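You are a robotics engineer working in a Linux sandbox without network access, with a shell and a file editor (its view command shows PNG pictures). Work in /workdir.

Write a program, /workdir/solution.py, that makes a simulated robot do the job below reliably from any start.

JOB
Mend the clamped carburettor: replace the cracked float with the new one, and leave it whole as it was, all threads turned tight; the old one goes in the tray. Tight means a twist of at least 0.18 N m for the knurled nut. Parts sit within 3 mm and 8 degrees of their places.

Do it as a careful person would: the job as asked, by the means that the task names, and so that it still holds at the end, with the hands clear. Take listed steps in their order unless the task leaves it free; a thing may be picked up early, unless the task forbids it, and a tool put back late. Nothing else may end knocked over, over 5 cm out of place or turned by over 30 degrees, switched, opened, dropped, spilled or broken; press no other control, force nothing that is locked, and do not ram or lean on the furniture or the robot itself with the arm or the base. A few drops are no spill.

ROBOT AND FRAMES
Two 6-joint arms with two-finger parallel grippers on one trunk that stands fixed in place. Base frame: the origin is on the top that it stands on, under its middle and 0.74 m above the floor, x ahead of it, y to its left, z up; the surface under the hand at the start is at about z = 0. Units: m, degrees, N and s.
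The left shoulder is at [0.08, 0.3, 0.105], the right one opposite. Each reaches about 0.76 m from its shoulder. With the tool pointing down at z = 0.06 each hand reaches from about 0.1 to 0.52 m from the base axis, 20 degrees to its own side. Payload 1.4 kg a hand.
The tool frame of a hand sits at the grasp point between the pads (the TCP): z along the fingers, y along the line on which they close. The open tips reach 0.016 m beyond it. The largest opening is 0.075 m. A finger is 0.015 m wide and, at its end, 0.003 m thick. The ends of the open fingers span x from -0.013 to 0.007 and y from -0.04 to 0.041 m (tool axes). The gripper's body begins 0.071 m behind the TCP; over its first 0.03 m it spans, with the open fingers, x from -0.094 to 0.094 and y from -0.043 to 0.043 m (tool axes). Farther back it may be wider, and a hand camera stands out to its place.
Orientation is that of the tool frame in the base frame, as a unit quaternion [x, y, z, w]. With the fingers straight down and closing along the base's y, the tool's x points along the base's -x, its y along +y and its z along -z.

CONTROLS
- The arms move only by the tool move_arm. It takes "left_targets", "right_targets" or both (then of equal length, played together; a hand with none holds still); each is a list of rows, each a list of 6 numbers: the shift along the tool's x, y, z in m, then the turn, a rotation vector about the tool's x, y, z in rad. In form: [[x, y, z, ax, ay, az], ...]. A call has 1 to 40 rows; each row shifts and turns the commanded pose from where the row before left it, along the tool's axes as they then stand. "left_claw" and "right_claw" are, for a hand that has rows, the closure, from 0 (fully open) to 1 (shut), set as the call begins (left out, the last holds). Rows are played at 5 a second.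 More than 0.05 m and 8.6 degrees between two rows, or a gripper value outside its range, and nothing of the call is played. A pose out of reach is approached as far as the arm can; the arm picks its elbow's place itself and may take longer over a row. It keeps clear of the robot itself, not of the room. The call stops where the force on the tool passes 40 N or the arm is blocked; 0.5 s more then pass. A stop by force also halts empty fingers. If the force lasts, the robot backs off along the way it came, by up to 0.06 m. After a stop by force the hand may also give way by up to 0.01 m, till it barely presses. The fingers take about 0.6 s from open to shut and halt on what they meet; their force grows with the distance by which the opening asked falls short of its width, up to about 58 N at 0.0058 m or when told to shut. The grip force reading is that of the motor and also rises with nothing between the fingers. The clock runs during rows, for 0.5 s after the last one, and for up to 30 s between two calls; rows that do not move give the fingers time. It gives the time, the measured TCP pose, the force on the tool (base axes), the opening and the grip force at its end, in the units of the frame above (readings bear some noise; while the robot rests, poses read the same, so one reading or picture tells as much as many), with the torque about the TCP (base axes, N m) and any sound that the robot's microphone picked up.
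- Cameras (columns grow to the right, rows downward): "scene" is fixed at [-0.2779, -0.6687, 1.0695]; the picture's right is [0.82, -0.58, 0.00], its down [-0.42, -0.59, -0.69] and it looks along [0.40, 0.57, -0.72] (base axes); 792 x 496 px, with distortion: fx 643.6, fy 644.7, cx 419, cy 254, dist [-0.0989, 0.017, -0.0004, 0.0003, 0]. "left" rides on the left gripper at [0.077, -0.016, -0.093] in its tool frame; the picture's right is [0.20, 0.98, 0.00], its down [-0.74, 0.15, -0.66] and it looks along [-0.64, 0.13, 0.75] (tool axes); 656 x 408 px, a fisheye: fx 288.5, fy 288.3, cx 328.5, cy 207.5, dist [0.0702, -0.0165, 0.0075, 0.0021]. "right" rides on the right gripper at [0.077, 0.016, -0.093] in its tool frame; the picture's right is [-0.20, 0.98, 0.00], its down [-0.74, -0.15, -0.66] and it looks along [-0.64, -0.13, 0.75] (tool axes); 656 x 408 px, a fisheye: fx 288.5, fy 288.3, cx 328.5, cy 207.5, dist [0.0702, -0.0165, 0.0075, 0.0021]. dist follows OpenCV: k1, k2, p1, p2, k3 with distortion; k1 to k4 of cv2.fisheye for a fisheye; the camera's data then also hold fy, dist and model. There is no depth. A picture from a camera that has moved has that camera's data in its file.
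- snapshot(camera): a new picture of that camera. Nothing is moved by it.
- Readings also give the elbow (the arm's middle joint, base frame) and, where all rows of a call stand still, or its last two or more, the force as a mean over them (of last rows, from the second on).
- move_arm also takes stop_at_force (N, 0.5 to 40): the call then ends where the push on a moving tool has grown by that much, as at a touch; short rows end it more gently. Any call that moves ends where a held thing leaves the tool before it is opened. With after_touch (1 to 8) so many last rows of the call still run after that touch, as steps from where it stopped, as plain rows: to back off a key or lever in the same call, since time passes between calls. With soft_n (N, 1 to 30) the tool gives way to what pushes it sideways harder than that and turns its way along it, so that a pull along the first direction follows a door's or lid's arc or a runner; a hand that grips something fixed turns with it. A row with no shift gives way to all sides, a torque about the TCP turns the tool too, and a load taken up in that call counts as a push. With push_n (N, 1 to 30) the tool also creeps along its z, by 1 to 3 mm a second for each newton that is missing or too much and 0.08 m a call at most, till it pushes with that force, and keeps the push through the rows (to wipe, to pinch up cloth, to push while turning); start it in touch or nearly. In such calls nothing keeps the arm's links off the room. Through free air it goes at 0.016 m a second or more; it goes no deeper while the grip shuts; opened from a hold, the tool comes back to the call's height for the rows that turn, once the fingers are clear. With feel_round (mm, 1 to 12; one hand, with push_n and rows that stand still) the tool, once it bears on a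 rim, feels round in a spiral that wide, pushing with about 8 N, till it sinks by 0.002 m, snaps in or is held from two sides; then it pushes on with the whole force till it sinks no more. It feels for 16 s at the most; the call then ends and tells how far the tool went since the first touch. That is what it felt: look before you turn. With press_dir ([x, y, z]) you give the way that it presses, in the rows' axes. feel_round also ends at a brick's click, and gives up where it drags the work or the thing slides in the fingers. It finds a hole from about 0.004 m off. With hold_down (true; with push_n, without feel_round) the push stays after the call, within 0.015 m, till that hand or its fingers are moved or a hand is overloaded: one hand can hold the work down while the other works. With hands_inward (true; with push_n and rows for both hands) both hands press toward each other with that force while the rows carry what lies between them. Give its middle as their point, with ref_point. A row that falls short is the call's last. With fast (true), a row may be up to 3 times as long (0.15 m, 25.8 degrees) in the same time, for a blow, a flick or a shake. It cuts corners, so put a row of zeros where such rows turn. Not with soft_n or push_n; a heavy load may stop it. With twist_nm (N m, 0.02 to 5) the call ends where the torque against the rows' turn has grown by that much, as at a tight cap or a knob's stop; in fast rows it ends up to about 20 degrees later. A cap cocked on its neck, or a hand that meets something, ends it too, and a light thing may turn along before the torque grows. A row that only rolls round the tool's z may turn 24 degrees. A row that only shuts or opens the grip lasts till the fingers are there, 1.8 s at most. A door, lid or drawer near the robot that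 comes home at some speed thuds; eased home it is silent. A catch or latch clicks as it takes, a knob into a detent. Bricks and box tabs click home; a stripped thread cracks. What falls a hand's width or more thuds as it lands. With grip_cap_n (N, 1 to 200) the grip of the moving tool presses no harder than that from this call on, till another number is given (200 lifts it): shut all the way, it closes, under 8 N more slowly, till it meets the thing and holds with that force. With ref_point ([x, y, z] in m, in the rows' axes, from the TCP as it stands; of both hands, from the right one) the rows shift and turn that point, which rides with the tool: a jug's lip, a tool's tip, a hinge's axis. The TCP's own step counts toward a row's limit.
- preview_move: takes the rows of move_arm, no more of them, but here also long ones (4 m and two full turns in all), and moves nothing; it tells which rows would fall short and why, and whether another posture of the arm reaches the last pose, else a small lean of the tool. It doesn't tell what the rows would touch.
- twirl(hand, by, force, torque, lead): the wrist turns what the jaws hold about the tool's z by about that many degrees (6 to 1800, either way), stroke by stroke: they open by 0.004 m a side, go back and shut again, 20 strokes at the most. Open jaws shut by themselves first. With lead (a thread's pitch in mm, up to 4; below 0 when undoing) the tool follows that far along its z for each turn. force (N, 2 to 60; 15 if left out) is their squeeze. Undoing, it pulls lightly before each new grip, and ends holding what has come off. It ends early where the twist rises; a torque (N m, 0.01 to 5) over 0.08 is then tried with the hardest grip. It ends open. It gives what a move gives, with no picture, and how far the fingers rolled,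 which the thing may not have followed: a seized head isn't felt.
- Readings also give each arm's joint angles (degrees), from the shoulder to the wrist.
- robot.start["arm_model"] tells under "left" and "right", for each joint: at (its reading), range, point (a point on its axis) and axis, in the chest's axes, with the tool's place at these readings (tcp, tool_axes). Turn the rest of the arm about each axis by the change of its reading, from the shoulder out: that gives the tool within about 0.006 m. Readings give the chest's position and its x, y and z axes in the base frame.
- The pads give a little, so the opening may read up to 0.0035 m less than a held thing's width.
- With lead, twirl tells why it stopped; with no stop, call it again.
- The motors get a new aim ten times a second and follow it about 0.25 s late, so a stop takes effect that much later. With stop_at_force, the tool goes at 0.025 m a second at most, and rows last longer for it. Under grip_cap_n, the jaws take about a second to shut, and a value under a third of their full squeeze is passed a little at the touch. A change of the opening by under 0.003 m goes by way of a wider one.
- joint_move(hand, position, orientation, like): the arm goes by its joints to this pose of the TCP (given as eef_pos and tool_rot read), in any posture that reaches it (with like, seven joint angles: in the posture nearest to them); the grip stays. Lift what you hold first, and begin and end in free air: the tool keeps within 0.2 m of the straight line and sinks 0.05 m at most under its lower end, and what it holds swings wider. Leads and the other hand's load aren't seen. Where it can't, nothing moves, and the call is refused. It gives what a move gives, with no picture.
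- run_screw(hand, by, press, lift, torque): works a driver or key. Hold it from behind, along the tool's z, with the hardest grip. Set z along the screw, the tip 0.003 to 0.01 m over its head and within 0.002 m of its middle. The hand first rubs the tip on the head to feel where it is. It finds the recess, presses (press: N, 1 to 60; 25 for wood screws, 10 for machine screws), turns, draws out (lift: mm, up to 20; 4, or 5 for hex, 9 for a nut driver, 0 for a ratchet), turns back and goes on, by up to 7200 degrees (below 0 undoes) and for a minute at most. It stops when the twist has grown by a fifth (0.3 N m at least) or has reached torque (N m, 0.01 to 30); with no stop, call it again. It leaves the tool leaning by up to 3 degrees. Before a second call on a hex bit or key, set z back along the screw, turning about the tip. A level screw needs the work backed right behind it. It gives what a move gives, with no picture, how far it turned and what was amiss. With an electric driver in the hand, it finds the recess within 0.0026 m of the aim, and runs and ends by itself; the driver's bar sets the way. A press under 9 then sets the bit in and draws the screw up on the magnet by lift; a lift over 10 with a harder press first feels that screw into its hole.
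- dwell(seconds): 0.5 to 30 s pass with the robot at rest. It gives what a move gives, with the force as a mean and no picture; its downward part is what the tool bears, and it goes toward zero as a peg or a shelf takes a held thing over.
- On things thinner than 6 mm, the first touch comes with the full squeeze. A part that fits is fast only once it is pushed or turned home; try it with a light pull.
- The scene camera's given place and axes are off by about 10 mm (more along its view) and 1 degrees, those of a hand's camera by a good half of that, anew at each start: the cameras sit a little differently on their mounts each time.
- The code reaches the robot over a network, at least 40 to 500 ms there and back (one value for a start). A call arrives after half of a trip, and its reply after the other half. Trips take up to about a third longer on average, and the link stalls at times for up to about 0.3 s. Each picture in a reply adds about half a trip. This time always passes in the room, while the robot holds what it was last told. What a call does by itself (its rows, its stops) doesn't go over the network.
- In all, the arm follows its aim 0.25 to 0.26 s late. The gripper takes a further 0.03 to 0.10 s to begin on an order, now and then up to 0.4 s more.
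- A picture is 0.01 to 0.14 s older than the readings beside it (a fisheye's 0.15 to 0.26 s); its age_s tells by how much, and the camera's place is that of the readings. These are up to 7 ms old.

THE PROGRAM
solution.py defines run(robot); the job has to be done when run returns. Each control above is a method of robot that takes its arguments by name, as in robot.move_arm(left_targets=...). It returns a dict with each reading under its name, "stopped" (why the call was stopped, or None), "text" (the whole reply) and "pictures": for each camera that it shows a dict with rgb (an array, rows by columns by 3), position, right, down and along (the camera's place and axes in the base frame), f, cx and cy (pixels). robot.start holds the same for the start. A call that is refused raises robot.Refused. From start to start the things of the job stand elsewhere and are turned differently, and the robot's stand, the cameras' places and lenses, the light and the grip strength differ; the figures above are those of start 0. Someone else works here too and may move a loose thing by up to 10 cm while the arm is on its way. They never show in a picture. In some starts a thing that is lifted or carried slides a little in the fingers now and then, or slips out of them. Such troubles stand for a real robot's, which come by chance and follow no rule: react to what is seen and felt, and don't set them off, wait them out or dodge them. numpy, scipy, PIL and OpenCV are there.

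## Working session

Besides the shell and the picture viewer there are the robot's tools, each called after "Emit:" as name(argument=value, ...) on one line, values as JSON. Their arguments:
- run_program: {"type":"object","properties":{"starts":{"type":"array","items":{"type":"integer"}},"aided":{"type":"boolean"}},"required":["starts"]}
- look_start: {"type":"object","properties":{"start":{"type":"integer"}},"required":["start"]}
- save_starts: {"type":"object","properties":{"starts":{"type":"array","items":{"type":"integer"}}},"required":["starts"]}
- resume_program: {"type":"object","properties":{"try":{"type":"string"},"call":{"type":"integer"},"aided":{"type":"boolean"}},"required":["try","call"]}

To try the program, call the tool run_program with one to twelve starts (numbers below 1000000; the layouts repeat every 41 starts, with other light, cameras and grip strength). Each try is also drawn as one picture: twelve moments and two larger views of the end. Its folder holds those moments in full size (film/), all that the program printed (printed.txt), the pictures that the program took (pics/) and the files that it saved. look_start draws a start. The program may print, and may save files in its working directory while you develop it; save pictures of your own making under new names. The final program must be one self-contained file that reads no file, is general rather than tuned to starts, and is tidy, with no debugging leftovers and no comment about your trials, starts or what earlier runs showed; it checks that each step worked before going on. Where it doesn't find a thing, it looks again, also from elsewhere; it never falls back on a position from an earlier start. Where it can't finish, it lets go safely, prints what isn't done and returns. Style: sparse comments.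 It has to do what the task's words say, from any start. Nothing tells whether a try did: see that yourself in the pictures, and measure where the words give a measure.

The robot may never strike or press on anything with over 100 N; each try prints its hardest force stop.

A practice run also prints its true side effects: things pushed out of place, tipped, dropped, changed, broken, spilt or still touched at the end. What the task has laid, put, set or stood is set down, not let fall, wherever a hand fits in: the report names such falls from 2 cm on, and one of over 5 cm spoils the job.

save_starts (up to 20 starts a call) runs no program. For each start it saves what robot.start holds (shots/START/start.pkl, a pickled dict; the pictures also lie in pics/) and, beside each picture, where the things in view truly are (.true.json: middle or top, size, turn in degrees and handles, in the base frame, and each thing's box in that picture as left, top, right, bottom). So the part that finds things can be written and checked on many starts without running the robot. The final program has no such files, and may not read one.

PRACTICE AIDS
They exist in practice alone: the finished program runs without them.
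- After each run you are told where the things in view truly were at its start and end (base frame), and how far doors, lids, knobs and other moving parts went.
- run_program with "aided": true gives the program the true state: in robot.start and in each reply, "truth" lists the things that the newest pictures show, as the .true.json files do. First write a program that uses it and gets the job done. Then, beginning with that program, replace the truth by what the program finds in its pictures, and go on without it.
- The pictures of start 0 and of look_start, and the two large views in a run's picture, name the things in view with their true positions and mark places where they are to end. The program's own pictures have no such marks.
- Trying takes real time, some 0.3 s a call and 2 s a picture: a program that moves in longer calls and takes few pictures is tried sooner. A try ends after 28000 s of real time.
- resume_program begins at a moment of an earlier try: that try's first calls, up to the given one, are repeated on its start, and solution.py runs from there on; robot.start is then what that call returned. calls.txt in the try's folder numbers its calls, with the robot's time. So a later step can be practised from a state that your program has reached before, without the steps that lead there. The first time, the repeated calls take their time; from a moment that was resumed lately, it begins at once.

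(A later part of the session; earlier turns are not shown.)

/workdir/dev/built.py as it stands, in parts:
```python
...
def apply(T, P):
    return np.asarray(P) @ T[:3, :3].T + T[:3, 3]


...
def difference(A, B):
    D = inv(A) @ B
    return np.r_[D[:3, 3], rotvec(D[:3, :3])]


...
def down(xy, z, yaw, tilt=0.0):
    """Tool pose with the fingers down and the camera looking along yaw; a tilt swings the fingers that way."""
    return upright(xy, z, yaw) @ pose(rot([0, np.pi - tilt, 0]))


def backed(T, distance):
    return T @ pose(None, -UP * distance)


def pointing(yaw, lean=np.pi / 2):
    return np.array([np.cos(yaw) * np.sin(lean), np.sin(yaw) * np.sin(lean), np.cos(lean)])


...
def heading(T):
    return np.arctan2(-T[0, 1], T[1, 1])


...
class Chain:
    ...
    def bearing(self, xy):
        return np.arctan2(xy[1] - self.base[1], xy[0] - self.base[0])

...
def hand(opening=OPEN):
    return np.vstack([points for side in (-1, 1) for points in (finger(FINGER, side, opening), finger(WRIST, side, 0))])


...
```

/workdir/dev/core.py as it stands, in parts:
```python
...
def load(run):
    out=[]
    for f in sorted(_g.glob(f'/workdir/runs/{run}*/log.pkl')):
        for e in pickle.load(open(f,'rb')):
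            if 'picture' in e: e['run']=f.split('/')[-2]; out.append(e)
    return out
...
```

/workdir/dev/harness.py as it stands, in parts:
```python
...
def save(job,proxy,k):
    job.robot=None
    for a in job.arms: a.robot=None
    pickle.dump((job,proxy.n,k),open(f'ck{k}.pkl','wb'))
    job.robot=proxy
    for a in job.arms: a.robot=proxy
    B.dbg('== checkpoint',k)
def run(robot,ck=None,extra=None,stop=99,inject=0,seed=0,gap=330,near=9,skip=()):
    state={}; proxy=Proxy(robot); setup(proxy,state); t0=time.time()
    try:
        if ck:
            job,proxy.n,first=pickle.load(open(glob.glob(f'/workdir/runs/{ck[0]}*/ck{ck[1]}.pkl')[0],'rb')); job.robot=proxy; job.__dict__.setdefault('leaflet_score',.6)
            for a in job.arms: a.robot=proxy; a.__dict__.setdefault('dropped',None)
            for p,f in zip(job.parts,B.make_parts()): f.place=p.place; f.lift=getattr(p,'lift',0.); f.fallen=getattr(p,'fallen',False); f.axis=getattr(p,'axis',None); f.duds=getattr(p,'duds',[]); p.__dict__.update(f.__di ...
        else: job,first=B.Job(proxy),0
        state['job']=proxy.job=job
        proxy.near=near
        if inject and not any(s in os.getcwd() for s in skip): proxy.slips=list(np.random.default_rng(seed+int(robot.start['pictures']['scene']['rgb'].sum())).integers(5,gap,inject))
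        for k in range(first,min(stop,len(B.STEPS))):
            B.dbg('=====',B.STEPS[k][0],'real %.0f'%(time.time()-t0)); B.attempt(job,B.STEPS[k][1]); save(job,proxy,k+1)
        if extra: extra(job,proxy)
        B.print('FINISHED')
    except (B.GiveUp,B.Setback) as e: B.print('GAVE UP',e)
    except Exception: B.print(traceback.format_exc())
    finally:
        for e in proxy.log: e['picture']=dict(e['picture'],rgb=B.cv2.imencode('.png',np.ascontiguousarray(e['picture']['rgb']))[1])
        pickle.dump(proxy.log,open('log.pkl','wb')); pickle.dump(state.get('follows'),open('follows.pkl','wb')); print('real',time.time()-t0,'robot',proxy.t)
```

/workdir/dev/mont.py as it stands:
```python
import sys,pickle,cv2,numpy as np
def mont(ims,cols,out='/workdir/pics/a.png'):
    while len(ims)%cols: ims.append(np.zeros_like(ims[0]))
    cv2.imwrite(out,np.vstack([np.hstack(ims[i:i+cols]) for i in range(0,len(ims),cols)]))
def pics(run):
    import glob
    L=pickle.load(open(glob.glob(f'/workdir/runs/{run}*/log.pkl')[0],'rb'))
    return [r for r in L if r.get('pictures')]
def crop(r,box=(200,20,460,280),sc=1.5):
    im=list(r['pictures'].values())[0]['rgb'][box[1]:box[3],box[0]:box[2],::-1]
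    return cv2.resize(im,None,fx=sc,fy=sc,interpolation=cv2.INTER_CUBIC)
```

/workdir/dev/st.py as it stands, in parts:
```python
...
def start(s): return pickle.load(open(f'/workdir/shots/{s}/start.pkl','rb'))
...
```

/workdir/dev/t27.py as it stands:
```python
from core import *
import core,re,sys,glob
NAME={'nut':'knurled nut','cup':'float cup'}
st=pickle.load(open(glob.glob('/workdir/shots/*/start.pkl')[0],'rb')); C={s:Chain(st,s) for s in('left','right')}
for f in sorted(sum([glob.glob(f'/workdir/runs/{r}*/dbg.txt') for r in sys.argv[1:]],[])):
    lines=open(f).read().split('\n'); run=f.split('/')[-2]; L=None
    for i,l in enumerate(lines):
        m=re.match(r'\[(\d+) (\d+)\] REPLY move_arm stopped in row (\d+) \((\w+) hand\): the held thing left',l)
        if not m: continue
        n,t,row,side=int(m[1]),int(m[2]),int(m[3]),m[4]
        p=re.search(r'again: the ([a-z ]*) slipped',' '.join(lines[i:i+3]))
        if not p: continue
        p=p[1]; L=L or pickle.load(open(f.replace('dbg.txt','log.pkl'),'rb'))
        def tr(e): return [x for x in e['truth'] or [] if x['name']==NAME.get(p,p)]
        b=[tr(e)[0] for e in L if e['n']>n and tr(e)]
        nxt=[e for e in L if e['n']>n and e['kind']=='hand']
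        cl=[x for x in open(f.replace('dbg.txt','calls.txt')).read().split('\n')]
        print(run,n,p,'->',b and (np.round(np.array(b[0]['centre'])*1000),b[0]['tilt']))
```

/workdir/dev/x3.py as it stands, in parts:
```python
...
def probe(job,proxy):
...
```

```bash
cd /workdir; awk '{c=substr($1,2)+0} c>=105' runs/027_start68/dbg.txt | grep -v -E 'carb fit|offsets|spot |plate|leaflet|tray 0' | sed 's/new\[[^]]*\]//; s/crack.*//' | cut -c1-160 | head -70; cat dev/t13.py dev/t24.py
```

```text
[105 259] grasp cup miss [0.63 1.08 0.57] [ 0.3  0.5 -0.3]
[106 261] shut cup 0.051
[107 264] REPLY move_arm stopped in row 12 (left hand): the held thing left the tool; the commanded pose is now the measured one {} widths 0.015 0.075
[107 264] >>> Trying again: the cup slipped from the fingers.
[112 269]   truth float[177, 369, 0]T180 knurl[179, 11, 0] tray[227, -158, 0]
[112 269] spotted cup 0.954 [156.56 369.86  15.28]
[112 269] plan cup -24.141 0.0 [-0.01  0.01 -1.  ]
[114 281]   truth float[177, 369, 0]T180 knurl[179, 11, 0] 
[114 281] spotted cup 0.777 [159.91 369.5   12.74]
[115 286] near cup miss [ 0.39 -0.31 -1.39]
[116 288] grasp cup miss [ 0.29 -0.08  0.04] [-0.4 -0.1 -0.3]
[117 290] shut cup 0.051
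[117 290] park cup [ 0.3  -0.02] 36.881 pitch -178.486
[119 299]   truth float[317, -27, 127]T174 knurl[179, 11, 0] 
[119 299] grip cup [0.66 0.64 0.28 0.08] [  0.39  -0.26 -15.85] [ 0.8  -0.26 -4.02  2.61  8.12 -0.  ]
[121 308] lower -0.009 height 2.555 [1.  0.3 5.8]
[126 318]   truth float[317, -22, 0]T180 knurl[179, 11, 0] 
[126 318] spotted cup 0.678 [303.95 -17.84  17.46]
[126 318] plan cup -52.482 38.0 [-0.  0. -1.]
[128 329]   truth float[370, 0, 0]T180 knurl[179, 11, 0] 
[128 329] spotted cup 0.58 False
[128 329] >>> Trying again: the cup has been moved.
[130 334]   truth float[370, 0, 0]T180 knurl[179, 11, 0] 
[130 334] spotted cup 0.723 [354.43   5.44  19.33]
[130 334] plan cup 14.998 38.0 [-0.01  0.01 -1.  ]
[132 345]   truth float[370, 0, 0]T180 knurl[179, 11, 0] tray[227, -158, 0]
[132 345] spotted cup 0.58 False
[132 345] >>> Trying again: the cup has been moved.
[134 353]   truth  float[370, 0, 0]T180 knurl[179, 11, 0] 
[134 353] spotted cup 0.591 [366.88  -8.53  28.41]
[134 353] plan cup -40.531 0.0 [ 0.76 -0.65  0.07]
[136 362]   truth float[370, 0, 0]T180 knurl[179, 11, 0] 
[136 362] spotted cup 0.773 [358.11   1.75  17.08]
[136 362] plan cup 14.997 38.0 [ 0. -0. -1.]
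[138 369]   truth float[370, 0, 0]T180 knurl[179, 11, 0] tray[227, -158, 0]
[138 369] spotted cup 0.58 False
[138 369] >>> Trying again: the cup has been moved.
[140 377]   truth  float[370, 0, 0]T180 knurl[179, 11, 0] 
[140 377] spotted cup 0.58 False
[142 388] hints [(np.float32(0.49), array([ 0.34, -0.35])), (np.float32(0.44), array([ 0.21, -0.17]))]
[144 395]   truth  float[370, 0, 0]T180 knurl[179, 11, 0] 
[144 395] spotted cup 0.58 False
[146 408]   truth  float[370, 0, 0]T180 knurl[179, 11, 0] 
[146 408] spotted cup 0.58 False
[148 422]   truth  float[370, 0, 0]T180 knurl[179, 11, 0] 
[148 422] spotted cup 0.58 False
[150 436]   truth  knurl[179, 11, 0] 
[150 436] perched cup [0.45 0.22 0.71] 347 [ 0.71  7.27 73.5 ] [-0.27  0.05  0.96] -0.395
[150 436] perched cup [0.46 0.16 0.78] 342 [ 0.73  2.39 71.69] [-0.28  0.32  0.9 ] -0.393
[150 436] perched cup [0.3  0.37 0.41 0.18] 545 [ 1.75 14.76 83.93] [ 0.58  0.05 -0.81] -0.561
[150 436] perched cup [0.41 0.03 0.53] 340 [-1.96  9.48 70.72] [-0.07 -0.11  0.99] -0.526
[150 436] perched cup [0.43 0.18 0.41] 340 [-4.39 15.11 83.46] [ 0.43 -0.31  0.85] -0.577
[150 436] perched cup [0.84 0.22 0.78] 332 [-0.82 -0.78 67.2 ] [-0.12  0.49  0.86] -0.289
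[150 436] perched cup [0.53 0.47 0.31] 356 [-3.95  1.36 81.3 ] [-0.2   0.06  0.98] -0.464
[150 436] perched cup [0.48 0.19 0.55 0.21] 548 [ 2.92 14.41 83.89] [ 0.22  0.22 -0.95] -0.52
[150 436] spotted cup 0.58 False
[153 457]   truth  float[370, 0, 0]T180 knurl[179, 11, 0] 
[153 457] spotted cup 0.58 False
[155 468]   truth  knurl[179, 11, 0] 
[155 468] spotted cup 0.58 False
[157 483]   truth  knurl[179, 11, 0] 
[157 483] spotted cup 0.58 False
[160 503]   truth  knurl[179, 11, 0] 
[160 503] spotted cup 0.58 False
[162 516]   truth  float[370, 0, 0]T180 knurl[179, 11, 0] 
[162 516] spotted cup 0.58 False
[164 528]   truth  float[370, 0, 0]T180 knurl[179, 11, 0] 
[164 528] spotted cup 0.58 False
[167 548]   truth  float[370, 0, 0]T180 knurl[179, 11, 0] 
[167 548] spotted cup 0.58 False
from core import *
import sys
# t13.py run:call ... -> montage of raw pictures
ims=[]
for a in sys.argv[1:]:
    run,n=a.split(':'); L=[e for e in load(run+'*' if False else run) if e['run'].endswith(run.split('_')[1]) and e['n']==int(n)]
    v=view_of(L[0]); im=draw(v,[],1); im=cv2.resize(im,(656,408)); cv2.putText(im,a,(5,20),0,.6,(0,0,255),2); ims.append(im)
while len(ims)%2: ims.append(ims[0]*0)
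cv2.imwrite('/tmp/m.png',np.vstack([np.hstack(ims[i:i+2]) for i in range(0,len(ims),2)]))
from core import *
import sys
# replay spot on logged pictures: t24.py run:call[:part] ...
class B_(Bench):
    def __init__(s): pass
def bench(e):
    b=B_(); b.parts=make_parts(); P={p.name:p for p in b.parts}; b.carb,b.leaflet,b.tray=e['carb'],e['leaflet'],e.get('tray'); b.mounted=[P[n] for n in e['mounted']]
    for n,p in P.items(): p.place=e.get('places',{}).get(n); p.fallen,p.axis=e.get('fallen',{}).get(n,(False,None)); p.duds=e.get('duds',{}).get(n,[])
    return b,P
NAME={'nut':'knurled nut','cup':'float cup'}
def replay(e):
    b,P=bench(e); part=P[e['part']]; v=view_of(e)
    class A: tool=e['tool']; look=lambda:v
    T=b.scan(A,part,e['around'] if e.get('around') is not None else part.place,e.get('half') or .03)
    t=[t for t in e['truth'] or [] if t['name']==NAME.get(part.name,part.name)]
    return v,part,T,t and t[0]
if __name__=='__main__':
    ims=[]
    for a in sys.argv[1:]:
        run,n=a.split(':'); e=[e for e in load(run) if e['run']==run and e['n']==int(n)][0]
        v,part,T,t=replay(e); print(a,part.name,T is not None and (part.centre(T)*1000,T[:3,2]),t)
        items=[] if T is None else [(np.vstack([v.pixels(inv(v.T)@T,m[0]) for m in part.model(v,inv(v.T)@T)]),(0,0,255))]
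        im=draw(v,items,1); cv2.putText(im,a,(5,20),0,.6,(0,0,255),2); ims.append(im)
    while len(ims)%2: ims.append(ims[0]*0)
    cv2.imwrite('/tmp/m.png',np.vstack([np.hstack(ims[i:i+2]) for i in range(0,len(ims),2)]))
```

```bash
cd /workdir/dev; python t13.py 027_start68:128 027_start68:132 027_start68:140 027_start68:144; grep -E '^\[(128|132|140|144) .*spot ' ../runs/027_start68/dbg.txt | cut -c1-170 | awk 'NR%1==0' | sort -k1,1 -s | awk '{print}' | head -50
```

```text
[132 345] spot cup 0.6 0.0 [0.47 0.17 0.75] 260 [369.77   7.12  17.9 ] [-0.02 -0.02  1.  ] 0.487
[132 345] spot cup 0.6 0.0 [0.48 0.58 0.54] 362 [363.98   6.02  17.74] [-0.    0.01 -1.  ] 0.569
[132 345] spot cup 0.6 0.0 [0.38 0.17 0.16] 391 [352.54   2.36  18.91] [ 0.14  0.99 -0.  ] 0.18
[132 345] spot cup 0.6 0.0 [0.18 0.26 0.27 0.16] 543 [349.81   2.27  27.48] [0.87 0.49 0.01] 0.203
[132 345] spot cup 0.6 0.0 [0.34] 122 [374.02  11.12  12.55] [ 0.03 -1.    0.01] 0.271
[132 345] spot cup 0.6 0.0 [0.34] 129 [362.91   2.54  15.43] [ 0.48 -0.88 -0.01] 0.285
[140 377] spot cup 0.69 -0.222 [0.63 0.   1.  ] 165 [362.43  -4.84   4.25] [ 0.01 -0.01  1.  ] 0.593
[140 377] spot cup 0.69 -0.222 [0.75 0.   1.  ] 242 [352.     4.76  16.03] [-0.  0. -1.] 0.643
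[140 377] spot cup 0.69 -0.222 [0.49] 80 [340.1   13.29  29.65] [-0.43 -0.9  -0.01] 0.431
[140 377] spot cup 0.69 -0.222 [0.48] 79 [343.24  12.04  25.88] [0.45 0.89 0.01] 0.429
[140 377] spot cup 0.69 -0.222 [0.55] 80 [340.86  14.18  28.63] [-0.84 -0.55  0.02] 0.47
[140 377] spot cup 0.69 -0.222 [0.49] 81 [339.82  17.35  31.68] [ 0.85  0.53 -0.  ] 0.432
[140 377] spot cup 0.48 -0.143 [0.5  0.   0.21] 163 [375.57 -16.52  22.48] [0. 0. 1.] 0.245
[140 377] spot cup 0.48 -0.143 [0.41 0.22 0.24] 231 [369.25 -12.02  26.42] [-0.01  0.01 -1.  ] 0.235
[140 377] spot cup 0.48 -0.143 [0.41 0.49 0.8 ] 230 [376.97 -18.28  14.19] [ 0.78 -0.62  0.03] 0.625
[140 377] spot cup 0.48 -0.143 [0.52 0.1  1.  ] 241 [365.42  -7.43  30.1 ] [ 0.74 -0.67  0.08] 0.624
[140 377] spot cup 0.48 -0.143 [0.5  0.25 0.85] 167 [373.69 -15.08  20.31] [-0.77  0.63 -0.03] 0.532
[140 377] spot cup 0.48 -0.143 [0.34 0.12 0.86] 170 [368.45 -12.97  21.03] [-0.69  0.72 -0.03] 0.491
[140 377] spot cup 0.39 -0.041 [0.19 0.   0.22] 220 [311.61  90.28  19.47] [-0.  0.  1.] 0.112
[140 377] spot cup 0.39 -0.041 [0.15 0.1  0.19 0.25] 316 [317.31  85.78   6.79] [ 0.   -0.01 -1.  ] 0.112
[140 377] spot cup 0.39 -0.041 [0.16 0.21 0.21] 206 [300.44  89.79  31.02] [-0.4   0.92  0.01] 0.158
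[140 377] spot cup 0.39 -0.041 [0.29] 104 [293.69  99.34  47.61] [-0.13 -0.99  0.01] 0.242
[140 377] spot cup 0.39 -0.041 [0.14 0.17 0.17] 261 [310.05  84.09  14.3 ] [ 0.41 -0.91 -0.01] 0.137
[140 377] spot cup 0.39 -0.041 [0.24] 94 [305.2   94.    19.98] [ 0.08  1.   -0.  ] 0.194
[140 377] spot cup 0.39 -0.161 [0.34] 96 [300.63  98.49  31.05] [-0.18 -0.98  0.1 ] 0.278
[140 377] spot cup 0.39 -0.161 [0.31] 106 [290.43 102.43  52.36] [ 0.17  0.98 -0.08] 0.243
[140 377] spot cup 0.39 -0.161 [0.17 0.   0.2 ] 216 [314.44  86.26  12.96] [-0.02  0.19  0.98] 0.123
[140 377] spot cup 0.39 -0.161 [0.21 0.   0.14] 216 [299.49  90.16  25.11] [0.36 0.12 0.93] 0.105
[140 377] spot cup 0.39 -0.161 [0.25 0.   0.18] 188 [312.18  86.03  10.75] [0.52 0.09 0.85] 0.117
[140 377] spot cup 0.39 -0.161 [0.2  0.   0.22] 210 [308.46  86.49  25.43] [0.36 0.36 0.86] 0.121
[140 377] spot cup 0.39 -0.161 [0.19 0.   0.17] 224 [304.59  84.94  34.25] [-0.04 -0.29  0.96] 0.134
[140 377] spot cup 0.39 -0.161 [0.11 0.13 0.16 0.19] 338 [315.12  87.16  11.52] [ 0.25 -0.12 -0.96] 0.127
[140 377] spot cup 0.37 -0.047 [0.37 0.43 0.33] 147 [432.94 -10.16  31.15] [0. 0. 1.] 0.293
[140 377] spot cup 0.37 -0.047 [0.39 0.63 0.63] 174 [484.97 -38.39  13.  ] [-0.    0.01 -1.  ] 0.384
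[140 377] spot cup 0.37 -0.047 [0.32 0.28 0.42] 215 [426.88  -0.05  40.94] [ 0.99  0.15 -0.01] 0.352
[140 377] spot cup 0.37 -0.047 [0.32 0.34 0.32 0.33] 230 [445.82 -10.73  23.12] [ 0.91 -0.41 -0.  ] 0.297
[140 377] spot cup 0.37 -0.047 [0.41 0.32 0.42] 191 [439.88 -11.82  26.81] [0.95 0.32 0.02] 0.382
[140 377] spot cup 0.37 -0.047 [0.3  0.   0.52] 139 [450.65 -18.8   13.32] [-0.99 -0.14 -0.02] 0.296
[144 395] spot cup 0.69 -0.222 [0.56 0.18 0.83] 175 [351.57   5.87  15.12] [-0.  0.  1.] 0.559
[144 395] spot cup 0.69 -0.222 [0.53 0.48 0.52] 235 [356.81   1.5    6.58] [-0.01  0.01 -1.  ] 0.597
[144 395] spot cup 0.69 -0.222 [0.51] 81 [339.48  18.39  31.61] [ 0.85  0.52 -0.  ] 0.458
[144 395] spot cup 0.69 -0.222 [0.57] 83 [333.41  18.53  34.46] [-0.86 -0.51  0.01] 0.507
[144 395] spot cup 0.69 -0.222 [0.47] 83 [332.41  21.15  37.34] [-0.47 -0.88 -0.  ] 0.417
[144 395] spot cup 0.69 -0.222 [0.43] 86 [326.99  28.39  44.14] [0.54 0.84 0.02] 0.406
[144 395] spot cup 0.61 -0.119 [0.52 0.07 0.23] 161 [376.09 -15.92  21.32] [ 0. -0.  1.] 0.263
[144 395] spot cup 0.61 -0.119 [0.38 0.2  0.15] 237 [365.59  -8.74  30.62] [-0.  0. -1.] 0.215
[144 395] spot cup 0.61 -0.119 [0.54 0.36 0.89] 239 [366.81  -7.19  27.9 ] [ 0.76 -0.64  0.07] 0.651
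[144 395] spot cup 0.61 -0.119 [0.43 0.29 0.87] 170 [370.3   -8.62  21.46] [-0.78  0.62 -0.03] 0.534
[144 395] spot cup 0.61 -0.119 [0.45 0.24 0.81] 230 [376.48 -14.81  15.96] [ 0.72 -0.69  0.03] 0.602
[144 395] spot cup 0.61 -0.119 [0.41 0.17 0.82] 179 [362.47  -2.04  31.77] [-0.71  0.7  -0.02] 0.507
```

View /tmp/m.png

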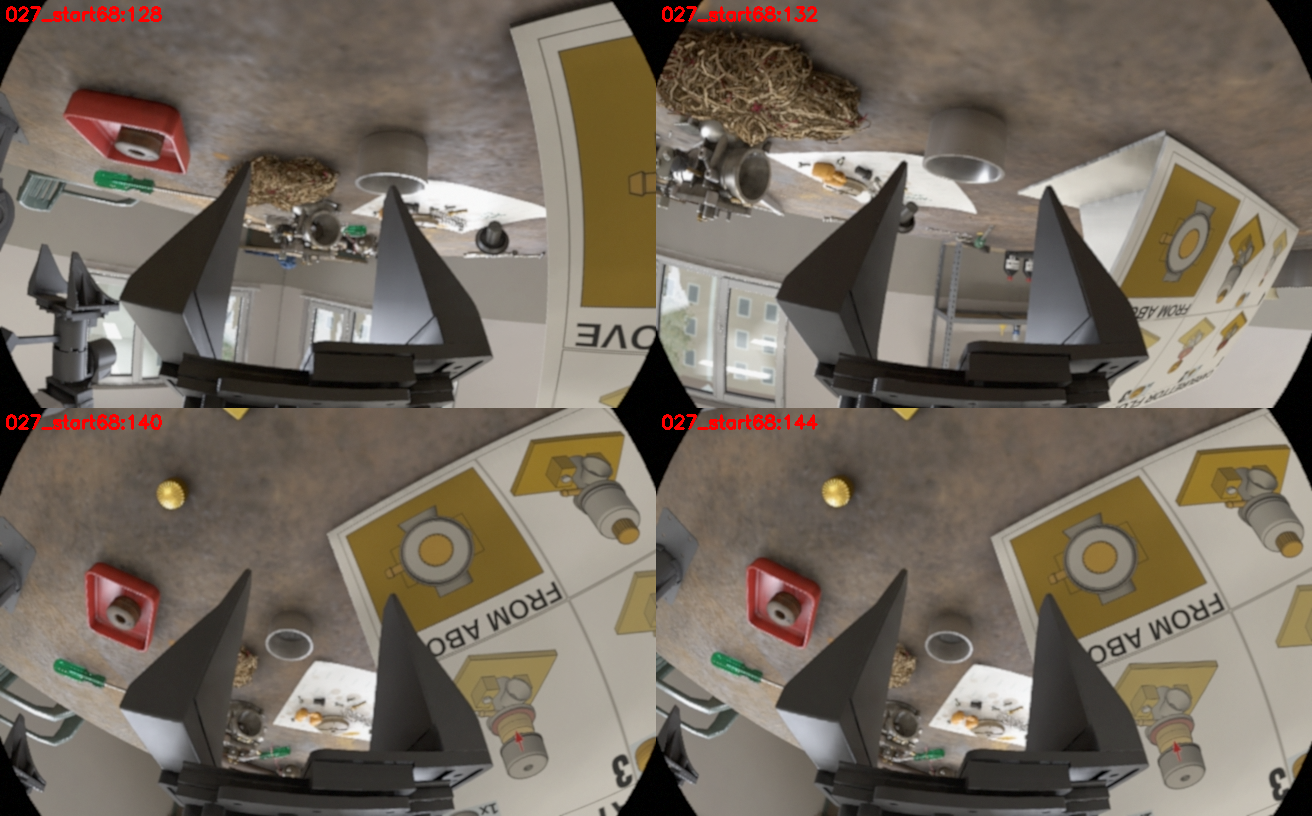

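```bash
cd /workdir/dev; OMP_NUM_THREADS=1 python t27.py 01 02 2>&1 | sed 's/array//; s/np.float64//' | cut -c1-110; ls ../runs | sed 's/_start.*//' | uniq -c | tail -14
```

```text
017_start35 86 cracked float -> (([281., 436.,  11.]), 180)
018_start10 49 nut -> (([177.,  51.,  14.]), 35)
018_start35 124 nut -> (([ 95., -63.,   8.]), 180)
023_start43 53 nut -> (([159.,  17., 111.]), 20)
023_start44 70 nut -> (([164., 440.,  13.]), 90)
023_start44 101 nut -> (([141., 464.,   8.]), 0)
024_start50 154 nut -> (([191., -25.,   8.]), 180)
025_start35 62 cup -> (([153., 102.,  23.]), 164)
025_start43 117 cup -> (([303., 227.,  17.]), 180)
025_start53 107 cup -> (([303., 313.,  17.]), 180)
025_start57 65 cup -> (([259., 292.,  25.]), 90)
025_start59 131 nut -> (([166., 164.,   8.]), 180)
025_start62 51 nut -> (([692., 868.,  13.]), 90)
027_start66 51 nut -> (([ 245., -320.,    8.]), 0)
027_start66 139 nut -> (([ 256., -322.,    8.]), 0)
027_start66 150 nut -> (([ 257., -216.,    8.]), 0)
027_start68 107 cup -> (([177., 369.,  17.]), 180)
027_start72 133 nut -> (([ 26., -58.,   8.]), 0)
      1 014
      2 015
      1 016
     12 017
     12 018
      2 019
      1 020
      2 021
      1 022
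      6 023
      6 024
     12 025
      9 026
     11 027
```

```bash
cd /workdir; awk '{c=substr($1,2)+0} c>=48 && c<=165' runs/027_start66/dbg.txt | grep -E '>>>|plan|REPLY|park|truth|shut' | sed 's/new\[[^]]*\]//; s/crack.*//; s/float\[[^]]*\]//' | awk '/truth/{k=$0; sub(/^[^]]*\]/,"",k); if(k==last) next; last=k} {print}' | cut -c1-130 | head -50; python - <<'E'
from PIL import Image
im=Image.open('/workdir/runs/027_start72/film.png'); print(im.size); im.crop((0,600,1280,1000)).save('/tmp/m.png')
E
```

```text
[50 141]   truth   knurl[156, -144, 126]T2 tray[332, -194, 0]
[50 141] park nut [ 0.24 -0.32] -6.407 pitch 0.229
[51 150] REPLY move_arm stopped in row 30 (right hand): the held thing left the tool; the commanded pose is now the measured one {
[51 150] >>> Trying again: the nut slipped from the fingers.
[56 156]   truth   knurl[245, -320, 0] 
[56 156] plan nut -7.811 0.0 [0. 0. 1.]
[58 162]   truth   knurl[245, -320, 0] tray[332, -194, 0]
[61 170] shut nut 0.025
[61 170] park nut [ 0.24 -0.32] -6.407 pitch 0.227
[63 173]   truth   knurl[253, -319, 132] 
[68 185]   truth   knurl[247, -318, 0] tray[332, -194, 0]
[71 193] shut cup 0.051
[73 196]   truth  T2 knurl[247, -318, 0] 
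[73 196] park cup [ 0.2  -0.42] -40.669 pitch -1.74
[75 202]   truth   knurl[247, -318, 0] tray[332, -194, 0]
[80 216]   truth   knurl[247, -318, 0] 
[83 222] shut 
[96 248] plan new float 64.917 0.0 [-0.   -0.01  1.  ]
[101 259] shut new float 0.039
[113 285] plan cup -41.67 0.0 [-0.    0.01  1.  ]
[118 295] shut cup 0.051
[122 304]   truth  T2 knurl[247, -318, 0] 
[131 321]   truth   knurl[247, -318, 0] 
[133 325] plan nut -6.716 0.0 [0. 0. 1.]
[138 335] shut nut 0.025
[139 338] REPLY move_arm stopped in row 8 (right hand): the held thing left the tool; the commanded pose is now the measured one {
[139 338] >>> Trying again: the nut slipped from the fingers.
[144 344]   truth   knurl[256, -322, 0] 
[144 344] plan nut -7.638 0.0 [0. 0. 1.]
[149 358] shut nut 0.025
[150 360] REPLY move_arm stopped in row 10 (right hand): the held thing left the tool; the commanded pose is now the measured one 
[150 360] >>> Trying again: the nut slipped from the fingers.
[155 366]   truth   knurl[257, -216, 0] 
[155 366] plan nut 22.602 0.0 [ 0. -0.  1.]
[160 381] shut nut 0.025
[162 388]   truth   knurl[151, -149, 124] 
(1280, 1000)
```

View /tmp/m.png

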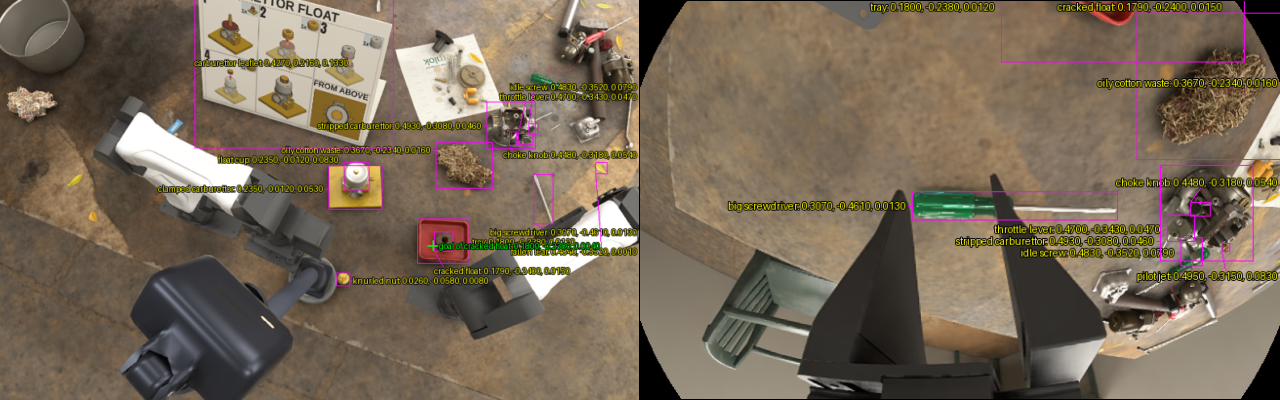

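```bash
cd /workdir/dev; cat > /tmp/a.py <<'E'
import sys; sys.path.insert(0,'/workdir/dev')
from core import *
import glob
for f in sorted(glob.glob('/workdir/runs/02[67]*/follows.pkl')):
    F=pickle.load(open(f,'rb')); run=f.split('/')[-2]
    lines=[l for l in open(f.replace('follows.pkl','dbg.txt')) if 'shut nut' in l]
    n=int(lines[-1].split()[0][1:]) if '65' not in run else 154
    e=[e for e in F if e['n']<=n][-1]
    print(run,e['side'],e['n'],np.degrees(e['q']).round(1),np.degrees(e['led'][-1]).round(1))
E
python /tmp/a.py; sed -n '150,157p' ../runs/027_start65/calls.txt | cut -c1-330; grep -E '^\[15[23] .*offsets' ../runs/027_start65/dbg.txt;  python - <<'E'
import pickle,glob
st=pickle.load(open(glob.glob('/workdir/shots/*/start.pkl')[0],'rb')); print(st['arm_model']['left']['range'], st['arm_model']['right']['range'])
E
```

```text
026_start10 left 184 [55.9 20.8 81.1 75.4 88.2 36.1] [55.5 19.8 81.9 73.9 87.1 34.9]
026_start35 left 178 [ 69.9 -18.1 120.   77.4  90.2  32.1] [ 69.7 -19.1 120.7  76.   90.6  31.2]
026_start43 left 184 [67.9 14.5 89.9 76.5 90.1 35. ] [67.5 13.  90.9 75.3 90.  34.3]
026_start51 left 179 [56.2 21.1 80.4 75.5 88.3 36. ] [55.5 19.7 81.3 74.1 88.  34.7]
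026_start53 left 173 [60.2 10.7 94.4 77.9 87.4 34.8] [59.5  9.2 95.3 76.6 86.4 34. ]
026_start57 left 177 [63.2 18.4 84.2 76.8 90.1 35.4] [63.2 16.9 85.8 74.9 89.2 35. ]
026_start58 right 187 [ 59.2  22.6  78.4  82.6  89.5 -35.5] [ 59.7  23.6  79.1  81.4  88.7 -34.4]
026_start59 left 179 [60.9 20.3 81.7 78.2 92.3 34.6] [61.1 18.6 82.5 76.7 92.  33.5]
026_start62 left 181 [53.3 24.2 75.  81.6 88.6 32.9] [53.  25.7 75.7 80.7 87.6 31.7]
027_start63 right 177 [ 70.4  18.3  83.7  77.5  89.9 -35. ] [ 70.6  16.4  84.9  75.7  90.7 -34.2]
027_start64 left 194 [ 42.1  -7.1 112.1  75.8  91.7  33.5] [ 41.7  -8.3 113.   74.4  92.1  32.5]
027_start65 left 153 [62.  26.4 71.  81.2 89.  93. ] [61.8 27.7 71.7 80.  89.9 93.6]
027_start66 right 210 [ 64.5 -11.7 115.1  75.7  89.3 -32.9] [ 64.9 -12.8 116.4  74.2  90.5 -31.6]
027_start67 left 179 [ 54.5   2.2 103.6  73.7  90.   35.5] [ 54.9   1.7 104.3  72.7  90.1  34.8]
027_start68 left 43 [ 60.5 -24.6 123.6  78.6  89.9  82.3] [ 60.5 -24.5 120.4  81.7  89.8  82.4]
027_start69 left 174 [ 62.9  -8.5 113.2  77.   91.2  33.3] [ 62.   -9.5 114.3  75.   90.3  32. ]
027_start71 left 172 [ 60.1  -2.6 107.4  72.   91.7  35. ] [ 60.3  -3.8 108.2  70.9  90.6  34.2]
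027_start72 right 131 [ 71.2  -2.3 130.8  51.6  87.8  -2.3] [ 71.3  -1.1 131.5  49.8  87.7  -1.9]
027_start73 left 177 [58.9 20.7 81.5 76.9 94.2 38. ] [58.6 19.3 82.4 75.4 94.4 37.4]
027_start74 left 174 [52.2 10.2 94.7 74.3 92.  34.8] [52.5  8.6 95.8 72.7 91.1 34. ]
150 395.9 s move_arm
151 403.4 s move_arm
152 403.8 s snapshot
153 406.6 s move_arm
154 408.9 s move_arm
155 410.9 s move_arm
156 412.2 s move_arm
157 414.5 s move_arm
[152 403] offsets [ 1.35 -2.08  4.39 -1.51  0.77  0.4 ]
[[-148.0, 173.0], [-88.0, 118.0], [0.0, 0.0], [2.0, 175.0], [-88.0, 88.0], [2.0, 178.0], [-118.0, 118.0]] [[-148.0, 173.0], [-88.0, 118.0], [0.0, 0.0], [2.0, 175.0], [-88.0, 88.0], [2.0, 178.0], [-118.0, 118.0]]
```

```bash
cd /workdir; cat > solution.py <<'E'
import numpy as np
def show(r): print({k:v for k,v in r.items() if k.startswith('left') and not k.endswith(('torque','elbow'))}, r.get('stopped'))
def run(robot):
    show(robot.start)
    d=np.radians
    print(robot.preview_move(left_targets=[[0,0,0,0,0,d(20)]]*10)['text'][:600])
    print(robot.preview_move(left_targets=[[0,0,0,0,0,d(8)]]*25)['text'][:600])
    print({k:v for k,v in robot.preview_move(left_targets=[[0,0,-.03,0,0,0]]*2).items() if k!='pictures'})
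    robot.move_arm(left_targets=[[0,0,0,0,0,0]],left_claw=0.4)
    for k in range(10):
        r=robot.move_arm(left_targets=[[0,0,0,0,0,d(20)]]); print(r['left_joint angles'],r['left_eef_pos'],[v for k,v in r.items() if 'reach' in k])
E
```

```text
(no output)
```

Emit:
resume_program(try="027_start65", call=154)

```text
start 65: the program ran to its end; ended at 423 s after 14 calls; force stops 1, the hardest at 40 N; side effects: cf cup is still touched; picture: runs/028_start65/film.png
truly, at the start (base frame, m): clamped carburettor middle [0.207, -0.067, 0.053], turned -34.0 degrees; new float middle [0.253, 0.1, 0.011], turned 75.0 degrees; float cup middle [0.207, -0.067, 0.083], turned -34.0 degrees; knurled nut middle [0.207, -0.067, 0.107], turned -34.0 degrees; scrap top [0.213, -0.241, 0.004], turned -75.0 degrees; oily cotton waste middle [0.367, -0.284, 0.016]; choke knob middle [0.448, -0.368, 0.054], slid to 0.0 (shut 0.0, open 0.013); stripped carburettor middle [0.493, -0.358, 0.046], turned -70.0 degrees; throttle lever middle [0.47, -0.393, 0.047], turned to -0.0 degrees (shut 0.0, open 75.0); bowl screw middle [0.51, -0.239, 0.003], turned 72.0 degrees; carburettor leaflet middle [0.428, 0.164, 0.133], turned -85.0 degrees; sweet wrapper middle [0.233, 0.409, 0.0], its own corners [[0.211, 0.406, 0.0], [0.249, 0.395, 0.0], [0.255, 0.412, 0.0], [0.216, 0.424, 0.0]], 100% lying open; pebble middle [0.212, 0.397, 0.002], turned -40.0 degrees; twin float middle [0.554, -0.251, 0.009], turned -67.0 degrees; bowl screw middle [0.56, -0.287, 0.003], turned 9.0 degrees; tray middle [0.213, -0.241, 0.012], turned -75.0 degrees
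truly, at the end (base frame, m): clamped carburettor middle [0.207, -0.067, 0.053], turned -34.0 degrees; new float middle [0.207, -0.067, 0.077], turned 113.0 degrees; float cup middle [0.207, -0.068, 0.083], turned -44.0 degrees; cracked float middle [0.213, -0.243, 0.015], turned -132.0 degrees; scrap top [0.213, -0.241, 0.004], turned -75.0 degrees; big screwdriver middle [0.307, -0.511, 0.013], turned 33.0 degrees; tray middle [0.213, -0.241, 0.012], turned -75.0 degrees; oily cotton waste middle [0.367, -0.284, 0.016]; choke knob middle [0.448, -0.368, 0.054], slid to 0.0 (shut 0.0, open 0.013); carburettor leaflet middle [0.428, 0.164, 0.133], turned -85.0 degrees; throttle lever middle [0.47, -0.393, 0.047], turned to -0.0 degrees (shut 0.0, open 75.0); pilot jet middle [0.495, -0.365, 0.083], turned -70.0 degrees; stripped carburettor middle [0.493, -0.358, 0.046], turned -70.0 degrees; bowl screw middle [0.51, -0.239, 0.003], turned 72.0 degrees; plunger nut middle [0.528, -0.214, 0.006], turned -125.0 degrees; bowl screw middle [0.554, -0.171, 0.003], turned -19.0 degrees
truly, parts that move: choke knob slides from 0 (shut) to 13 (open) mm: 0 at the start, 0 to 0 on the way, 0 at the end; throttle lever turns from 0 (shut) to 75 (open) degrees: -0 at the start, -0 to -0 on the way, -0 at the end
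{'left_eef_pos': [0.2034, -0.0707, 0.1304], 'left_tool_rot': [-0.266, 0.964, -0.011, -0.006], 'left_ft_force': [-0.6, 0.2, 1.1], 'left_mean force': [-0.17, -0.16, 0.6], 'left_width': 0.0254, 'left_grip_force': 16.5, 'left_joint angles': [62.1, 26.4, 0.0, 70.9, 81.6, 89.0, 93.0], "left joints allow a turn about the tool's z of": [60.0, -20.0]} None
left hand would fall short: row 4, 5, 6, 7 (row 4: joint 4 at its end (1 is at the shoulder); short by 0.002 m and 10.0 degrees; another posture of the arm reaches the last pose)
left hand would fall short: row 9 (row 9: joint 4 at its end (1 is at the shoulder); short by 0.002 m and 4.0 degrees; another posture of the arm reaches the last pose)
{'stopped': None, 'text': 'left hand would fall short: row 2 (row 2: joint 4 at its end (1 is at the shoulder); short by 0.032 m and 0.0 degrees; no clear posture reaches the last pose from here; it does with the tool turned by [-13.0, -8.0, 0.0] degrees about the base axes)', 'left hand would fall short': 'row 2 (row 2: joint 4 at its end (1 is at the shoulder); short by 0.032 m and 0.0 degrees; no clear posture reaches the last pose from here; it does with the tool turned by [-13.0, -8.0, 0.0] degrees about the base axes)'}
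[62.1, 29.6, 0.0, 66.0, 82.3, 89.0, 77.4] [0.2061, -0.0746, 0.1309] []
[62.6, 33.4, 0.0, 59.6, 84.5, 89.0, 57.1] [0.2085, -0.073, 0.1319] []
[64.1, 36.1, 0.0, 55.4, 86.0, 89.0, 39.9] [0.2063, -0.0725, 0.1308] []
[64.7, 37.2, 0.0, 53.6, 86.6, 89.0, 30.2] [0.2073, -0.0707, 0.1304] ['row 1 (row 1: joint 4 at its end (1 is at the shoulder); short by 0.002 m and 12.0 degrees)']
[66.6, 37.9, 0.0, 52.7, 86.8, 89.0, 14.1] [0.2043, -0.0692, 0.1291] []
[68.9, 38.0, 0.0, 52.2, 86.8, 89.0, -6.3] [0.2045, -0.0692, 0.1298] []
[70.8, 38.0, 0.0, 52.3, 86.8, 89.0, -23.1] [0.2053, -0.0725, 0.1293] []
[71.9, 37.6, 0.0, 55.2, 86.9, 89.2, -35.8] [0.2047, -0.0677, 0.1213] []
[72.6, 35.5, 0.0, 58.7, 86.0, 89.3, -48.9] [0.2066, -0.065, 0.1212] []
[73.4, 31.7, 0.0, 64.7, 84.1, 90.0, -69.6] [0.2112, -0.0634, 0.1217] []
```

```bash
cd /workdir; cat > solution.py <<'E'
import sys,pickle
sys.path.insert(0,'/workdir/dev')
import numpy as np, built as B
B.dbg=B.dbg_view=B.dbg_follow=lambda *a:None
def run(robot):
    arm=B.Arm(robot,'left'); out=[]
    def ok(T):
        S=B.down((0.17,0.17),0.15,B.heading(T)); M=B.backed(T,0.06)
        P=[arm.command,S,M,T]
        r=robot.preview_move(left_targets=[B.difference(a,b).tolist() for a,b in zip(P,P[1:])])
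        m=[v for k,v in r.items() if 'short' in k]
        if not m: return True,''
        return '3' not in m[0].split('(')[0], m[0]
    for phi in (0,45,90,135):
        for turn in (-90,-45,0,45,90):
            for tilt in (0,38,-38):
                lo,hi=0.03,0.19; why=''
                def at(d):
                    xy=d*B.pointing(phi*B.DEG)[:2]
                    return B.down(xy,0.02,arm.chain.bearing(xy)+turn*B.DEG,tilt*B.DEG)
                for _ in range(5):
                    d=(lo+hi)/2; good,m=ok(at(d))
                    if good: hi=d
                    else: lo,why=d,m
                out.append((phi,turn,tilt,hi,at(hi),why))
    pickle.dump(out,open('probe.pkl','wb'))
E
```

```text
(no output)
```

Emit:
run_program(starts=[0], aided=true)

```text
start 0: the program ran to its end; ended at 107 s after 300 calls; force stops 0; side effects: none; picture: runs/029_start0/film.png
truly, at the start (base frame, m): clamped carburettor middle [0.172, 0.03, 0.053], turned -94.0 degrees; new float middle [0.234, 0.359, 0.011], turned -141.0 degrees; float cup middle [0.172, 0.03, 0.083], turned -94.0 degrees; knurled nut middle [0.172, 0.03, 0.107], turned -94.0 degrees; scrap top [0.216, -0.15, 0.004], turned -100.0 degrees; idle screw middle [0.483, -0.252, 0.079], turned to 180.0 degrees (shut 0.0, open 540.0); choke knob middle [0.448, -0.218, 0.054], slid to 0.0 (shut 0.0, open 0.013); carburettor leaflet middle [0.417, 0.315, 0.133], turned -83.0 degrees; throttle lever middle [0.47, -0.243, 0.047], turned to -0.0 degrees (shut 0.0, open 75.0); stripped carburettor middle [0.493, -0.208, 0.046], turned -70.0 degrees; oily cotton waste middle [0.367, -0.134, 0.016]; float pin middle [0.553, -0.324, 0.001], turned -37.0 degrees; jet needle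 middle [0.57, -0.289, 0.001], turned -44.0 degrees; big screwdriver middle [0.307, -0.361, 0.013], turned 33.0 degrees; fallen leaf middle [0.484, -0.452, 0.001], turned -120.0 degrees; float bowl middle [0.572, -0.396, 0.02], turned -48.0 degrees
truly, at the end (base frame, m): clamped carburettor middle [0.172, 0.03, 0.053], turned -94.0 degrees; new float middle [0.234, 0.359, 0.011], turned -141.0 degrees; float cup middle [0.172, 0.03, 0.083], turned -94.0 degrees; knurled nut middle [0.172, 0.03, 0.107], turned -94.0 degrees; scrap top [0.216, -0.15, 0.004], turned -100.0 degrees; idle screw middle [0.483, -0.252, 0.079], turned to 180.0 degrees (shut 0.0, open 540.0); choke knob middle [0.448, -0.218, 0.054], slid to 0.0 (shut 0.0, open 0.013); carburettor leaflet middle [0.417, 0.315, 0.133], turned -83.0 degrees; throttle lever middle [0.47, -0.243, 0.047], turned to -0.0 degrees (shut 0.0, open 75.0); stripped carburettor middle [0.493, -0.208, 0.046], turned -70.0 degrees; oily cotton waste middle [0.367, -0.134, 0.016]; float pin middle [0.553, -0.324, 0.001], turned -37.0 degrees; jet needle middle [0.57, -0.289, 0.001], turned -44.0 degrees; big screwdriver middle [0.307, -0.361, 0.013], turned 33.0 degrees; fallen leaf middle [0.484, -0.452, 0.001], turned -120.0 degrees; float bowl middle [0.572, -0.396, 0.02], turned -48.0 degrees
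truly, parts that move: idle screw turns from 0 (shut) to 540 (open) degrees: 180 at the start, 180 to 180 on the way, 180 at the end; choke knob slides from 0 (shut) to 13 (open) mm: 0 at the start, 0 to 0 on the way, 0 at the end; throttle lever turns from 0 (shut) to 75 (open) degrees: -0 at the start, -0 to -0 on the way, -0 at the end
```

```bash
cd /workdir/dev; cat > /tmp/a.py <<'E'
import sys,re; sys.path.insert(0,'/workdir/dev')
from core import *
O=pickle.load(open('/workdir/runs/029_start0/probe.pkl','rb'))
for phi,turn,tilt,d,T,why in O:
    P=apply(T,hand()); r=np.hypot(P[:,0],P[:,1]); lo=P[:,2]<0.05
    w=re.search(r': ([^;]*);',why); w=w[1][:26] if w else why[:26]
    print(phi,turn,tilt,'d%d'%(d*1000),'hi %d z%d'%(r[~lo].min()*1000,P[~lo][r[~lo].argmin(),2]*1000),'lo %d'%(r[lo].min()*1000),'B' if 'body' in why else w,end=' | ' if tilt!=-38 else '\n')
E
python /tmp/a.py; python - <<'E'
from PIL import Image
import glob
f=sorted(glob.glob('/workdir/runs/027_start72/film/*'))
print(f[:2],f[-2:])
a=Image.open('/workdir/start0/pics/000_scene.png').convert('RGB'); b=Image.open(f[-1]).convert('RGB')
m=Image.new('RGB',(1100,496)); m.paste(a.crop((0,0,450,496)),(0,0)); m.paste(b.resize((650,407)),(450,0)); m.save('/tmp/m.png')
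E
```

```text
0 -90 0 d135 hi 34 z210 lo 91 B | 0 -90 38 d65 hi 34 z133 lo 63 joint 6 at its end (1 is a | 0 -90 -38 d190 hi 75 z69 lo 69 B
0 -45 0 d120 hi 42 z91 lo 57 B | 0 -45 38 d100 hi 45 z125 lo 55 B | 0 -45 -38 d190 hi 118 z80 lo 122 joint 4 at its end (1 is a
0 0 0 d105 hi 42 z90 lo 52 B | 0 0 38 d110 hi 54 z59 lo 54 B | 0 0 -38 d190 hi 151 z136 lo 146 joint 4 at its end (1 is a
0 45 0 d84 hi 38 z94 lo 57 B | 0 45 38 d190 hi 50 z52 lo 53 B | 0 45 -38 d190 hi 154 z136 lo 163 joint 4 at its end (1 is a
0 90 0 d95 hi 11 z94 lo 92 B | 0 90 38 d154 hi 17 z52 lo 18 B | 0 90 -38 d45 hi 17 z136 lo 48 B
45 -90 0 d145 hi 45 z91 lo 86 B | 45 -90 38 d90 hi 45 z126 lo 50 joint 6 at its end (1 is a | 45 -90 -38 d190 hi 67 z69 lo 71 B
45 -45 0 d130 hi 21 z210 lo 91 B | 45 -45 38 d60 hi 29 z133 lo 57 B | 45 -45 -38 d190 hi 78 z69 lo 68 B
45 0 0 d125 hi 39 z91 lo 62 B | 45 0 38 d190 hi 127 z125 lo 141 B | 45 0 -38 d150 hi 77 z80 lo 73 joint 4 at its end (1 is a
45 45 0 d105 hi 42 z90 lo 53 B | 45 45 38 d110 hi 57 z125 lo 59 B | 45 45 -38 d105 hi 56 z57 lo 56 joint 4 at its end (1 is a
45 90 0 d90 hi 43 z94 lo 58 B | 45 90 38 d190 hi 49 z52 lo 52 joint 6 at its end (1 is a | 45 90 -38 d80 hi 39 z136 lo 43 B
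90 -90 0 d190 hi 133 z90 lo 142 joint 6 at its end (1 is a | 90 -90 38 d190 hi 112 z70 lo 126 joint 6 at its end (1 is a | 90 -90 -38 d190 hi 150 z136 lo 147 joint 6 at its end (1 is a
90 -45 0 d135 hi 66 z91 lo 76 B | 90 -45 38 d100 hi 39 z125 lo 52 B | 90 -45 -38 d150 hi 78 z80 lo 87 B
90 0 0 d190 hi 92 z91 lo 132 B | 90 0 38 d190 hi 150 z125 lo 156 B | 90 0 -38 d190 hi 90 z56 lo 67 B
90 45 0 d150 hi 56 z91 lo 97 B | 90 45 38 d84 hi 50 z129 lo 57 B | 90 45 -38 d190 hi 53 z69 lo 63 B
90 90 0 d110 hi 57 z58 lo 57 B | 90 90 38 d105 hi 41 z125 lo 56 joint 6 at its end (1 is a | 90 90 -38 d190 hi 117 z80 lo 108 B
135 -90 0 d190 hi 96 z108 lo 184 joint 4, 6 at its end (1 i | 135 -90 38 d190 hi 46 z52 lo 50 joint 4, 6 at its end (1 i | 135 -90 -38 d190 hi 162 z136 lo 175 joint 4, 6 at its end (1 i
135 -45 0 d130 hi 77 z94 lo 87 B | 135 -45 38 d150 hi 70 z70 lo 86 B | 135 -45 -38 d120 hi 79 z136 lo 78 B
135 0 0 d180 hi 117 z90 lo 128 B | 135 0 38 d190 hi 131 z70 lo 135 B | 135 0 -38 d190 hi 137 z80 lo 140 B
135 45 0 d190 hi 95 z91 lo 126 B | 135 45 38 d80 hi 47 z129 lo 56 B | 135 45 -38 d190 hi 119 z80 lo 86 B
135 90 0 d190 hi 71 z210 lo 152 B | 135 90 38 d95 hi 64 z130 lo 76 B | 135 90 -38 d190 hi 16 z82 lo 43 B
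['/workdir/runs/027_start72/film/00_0s.png', '/workdir/runs/027_start72/film/01_13s.png'] ['/workdir/runs/027_start72/film/10_322s.png', '/workdir/runs/027_start72/film/11_363s.png']
```

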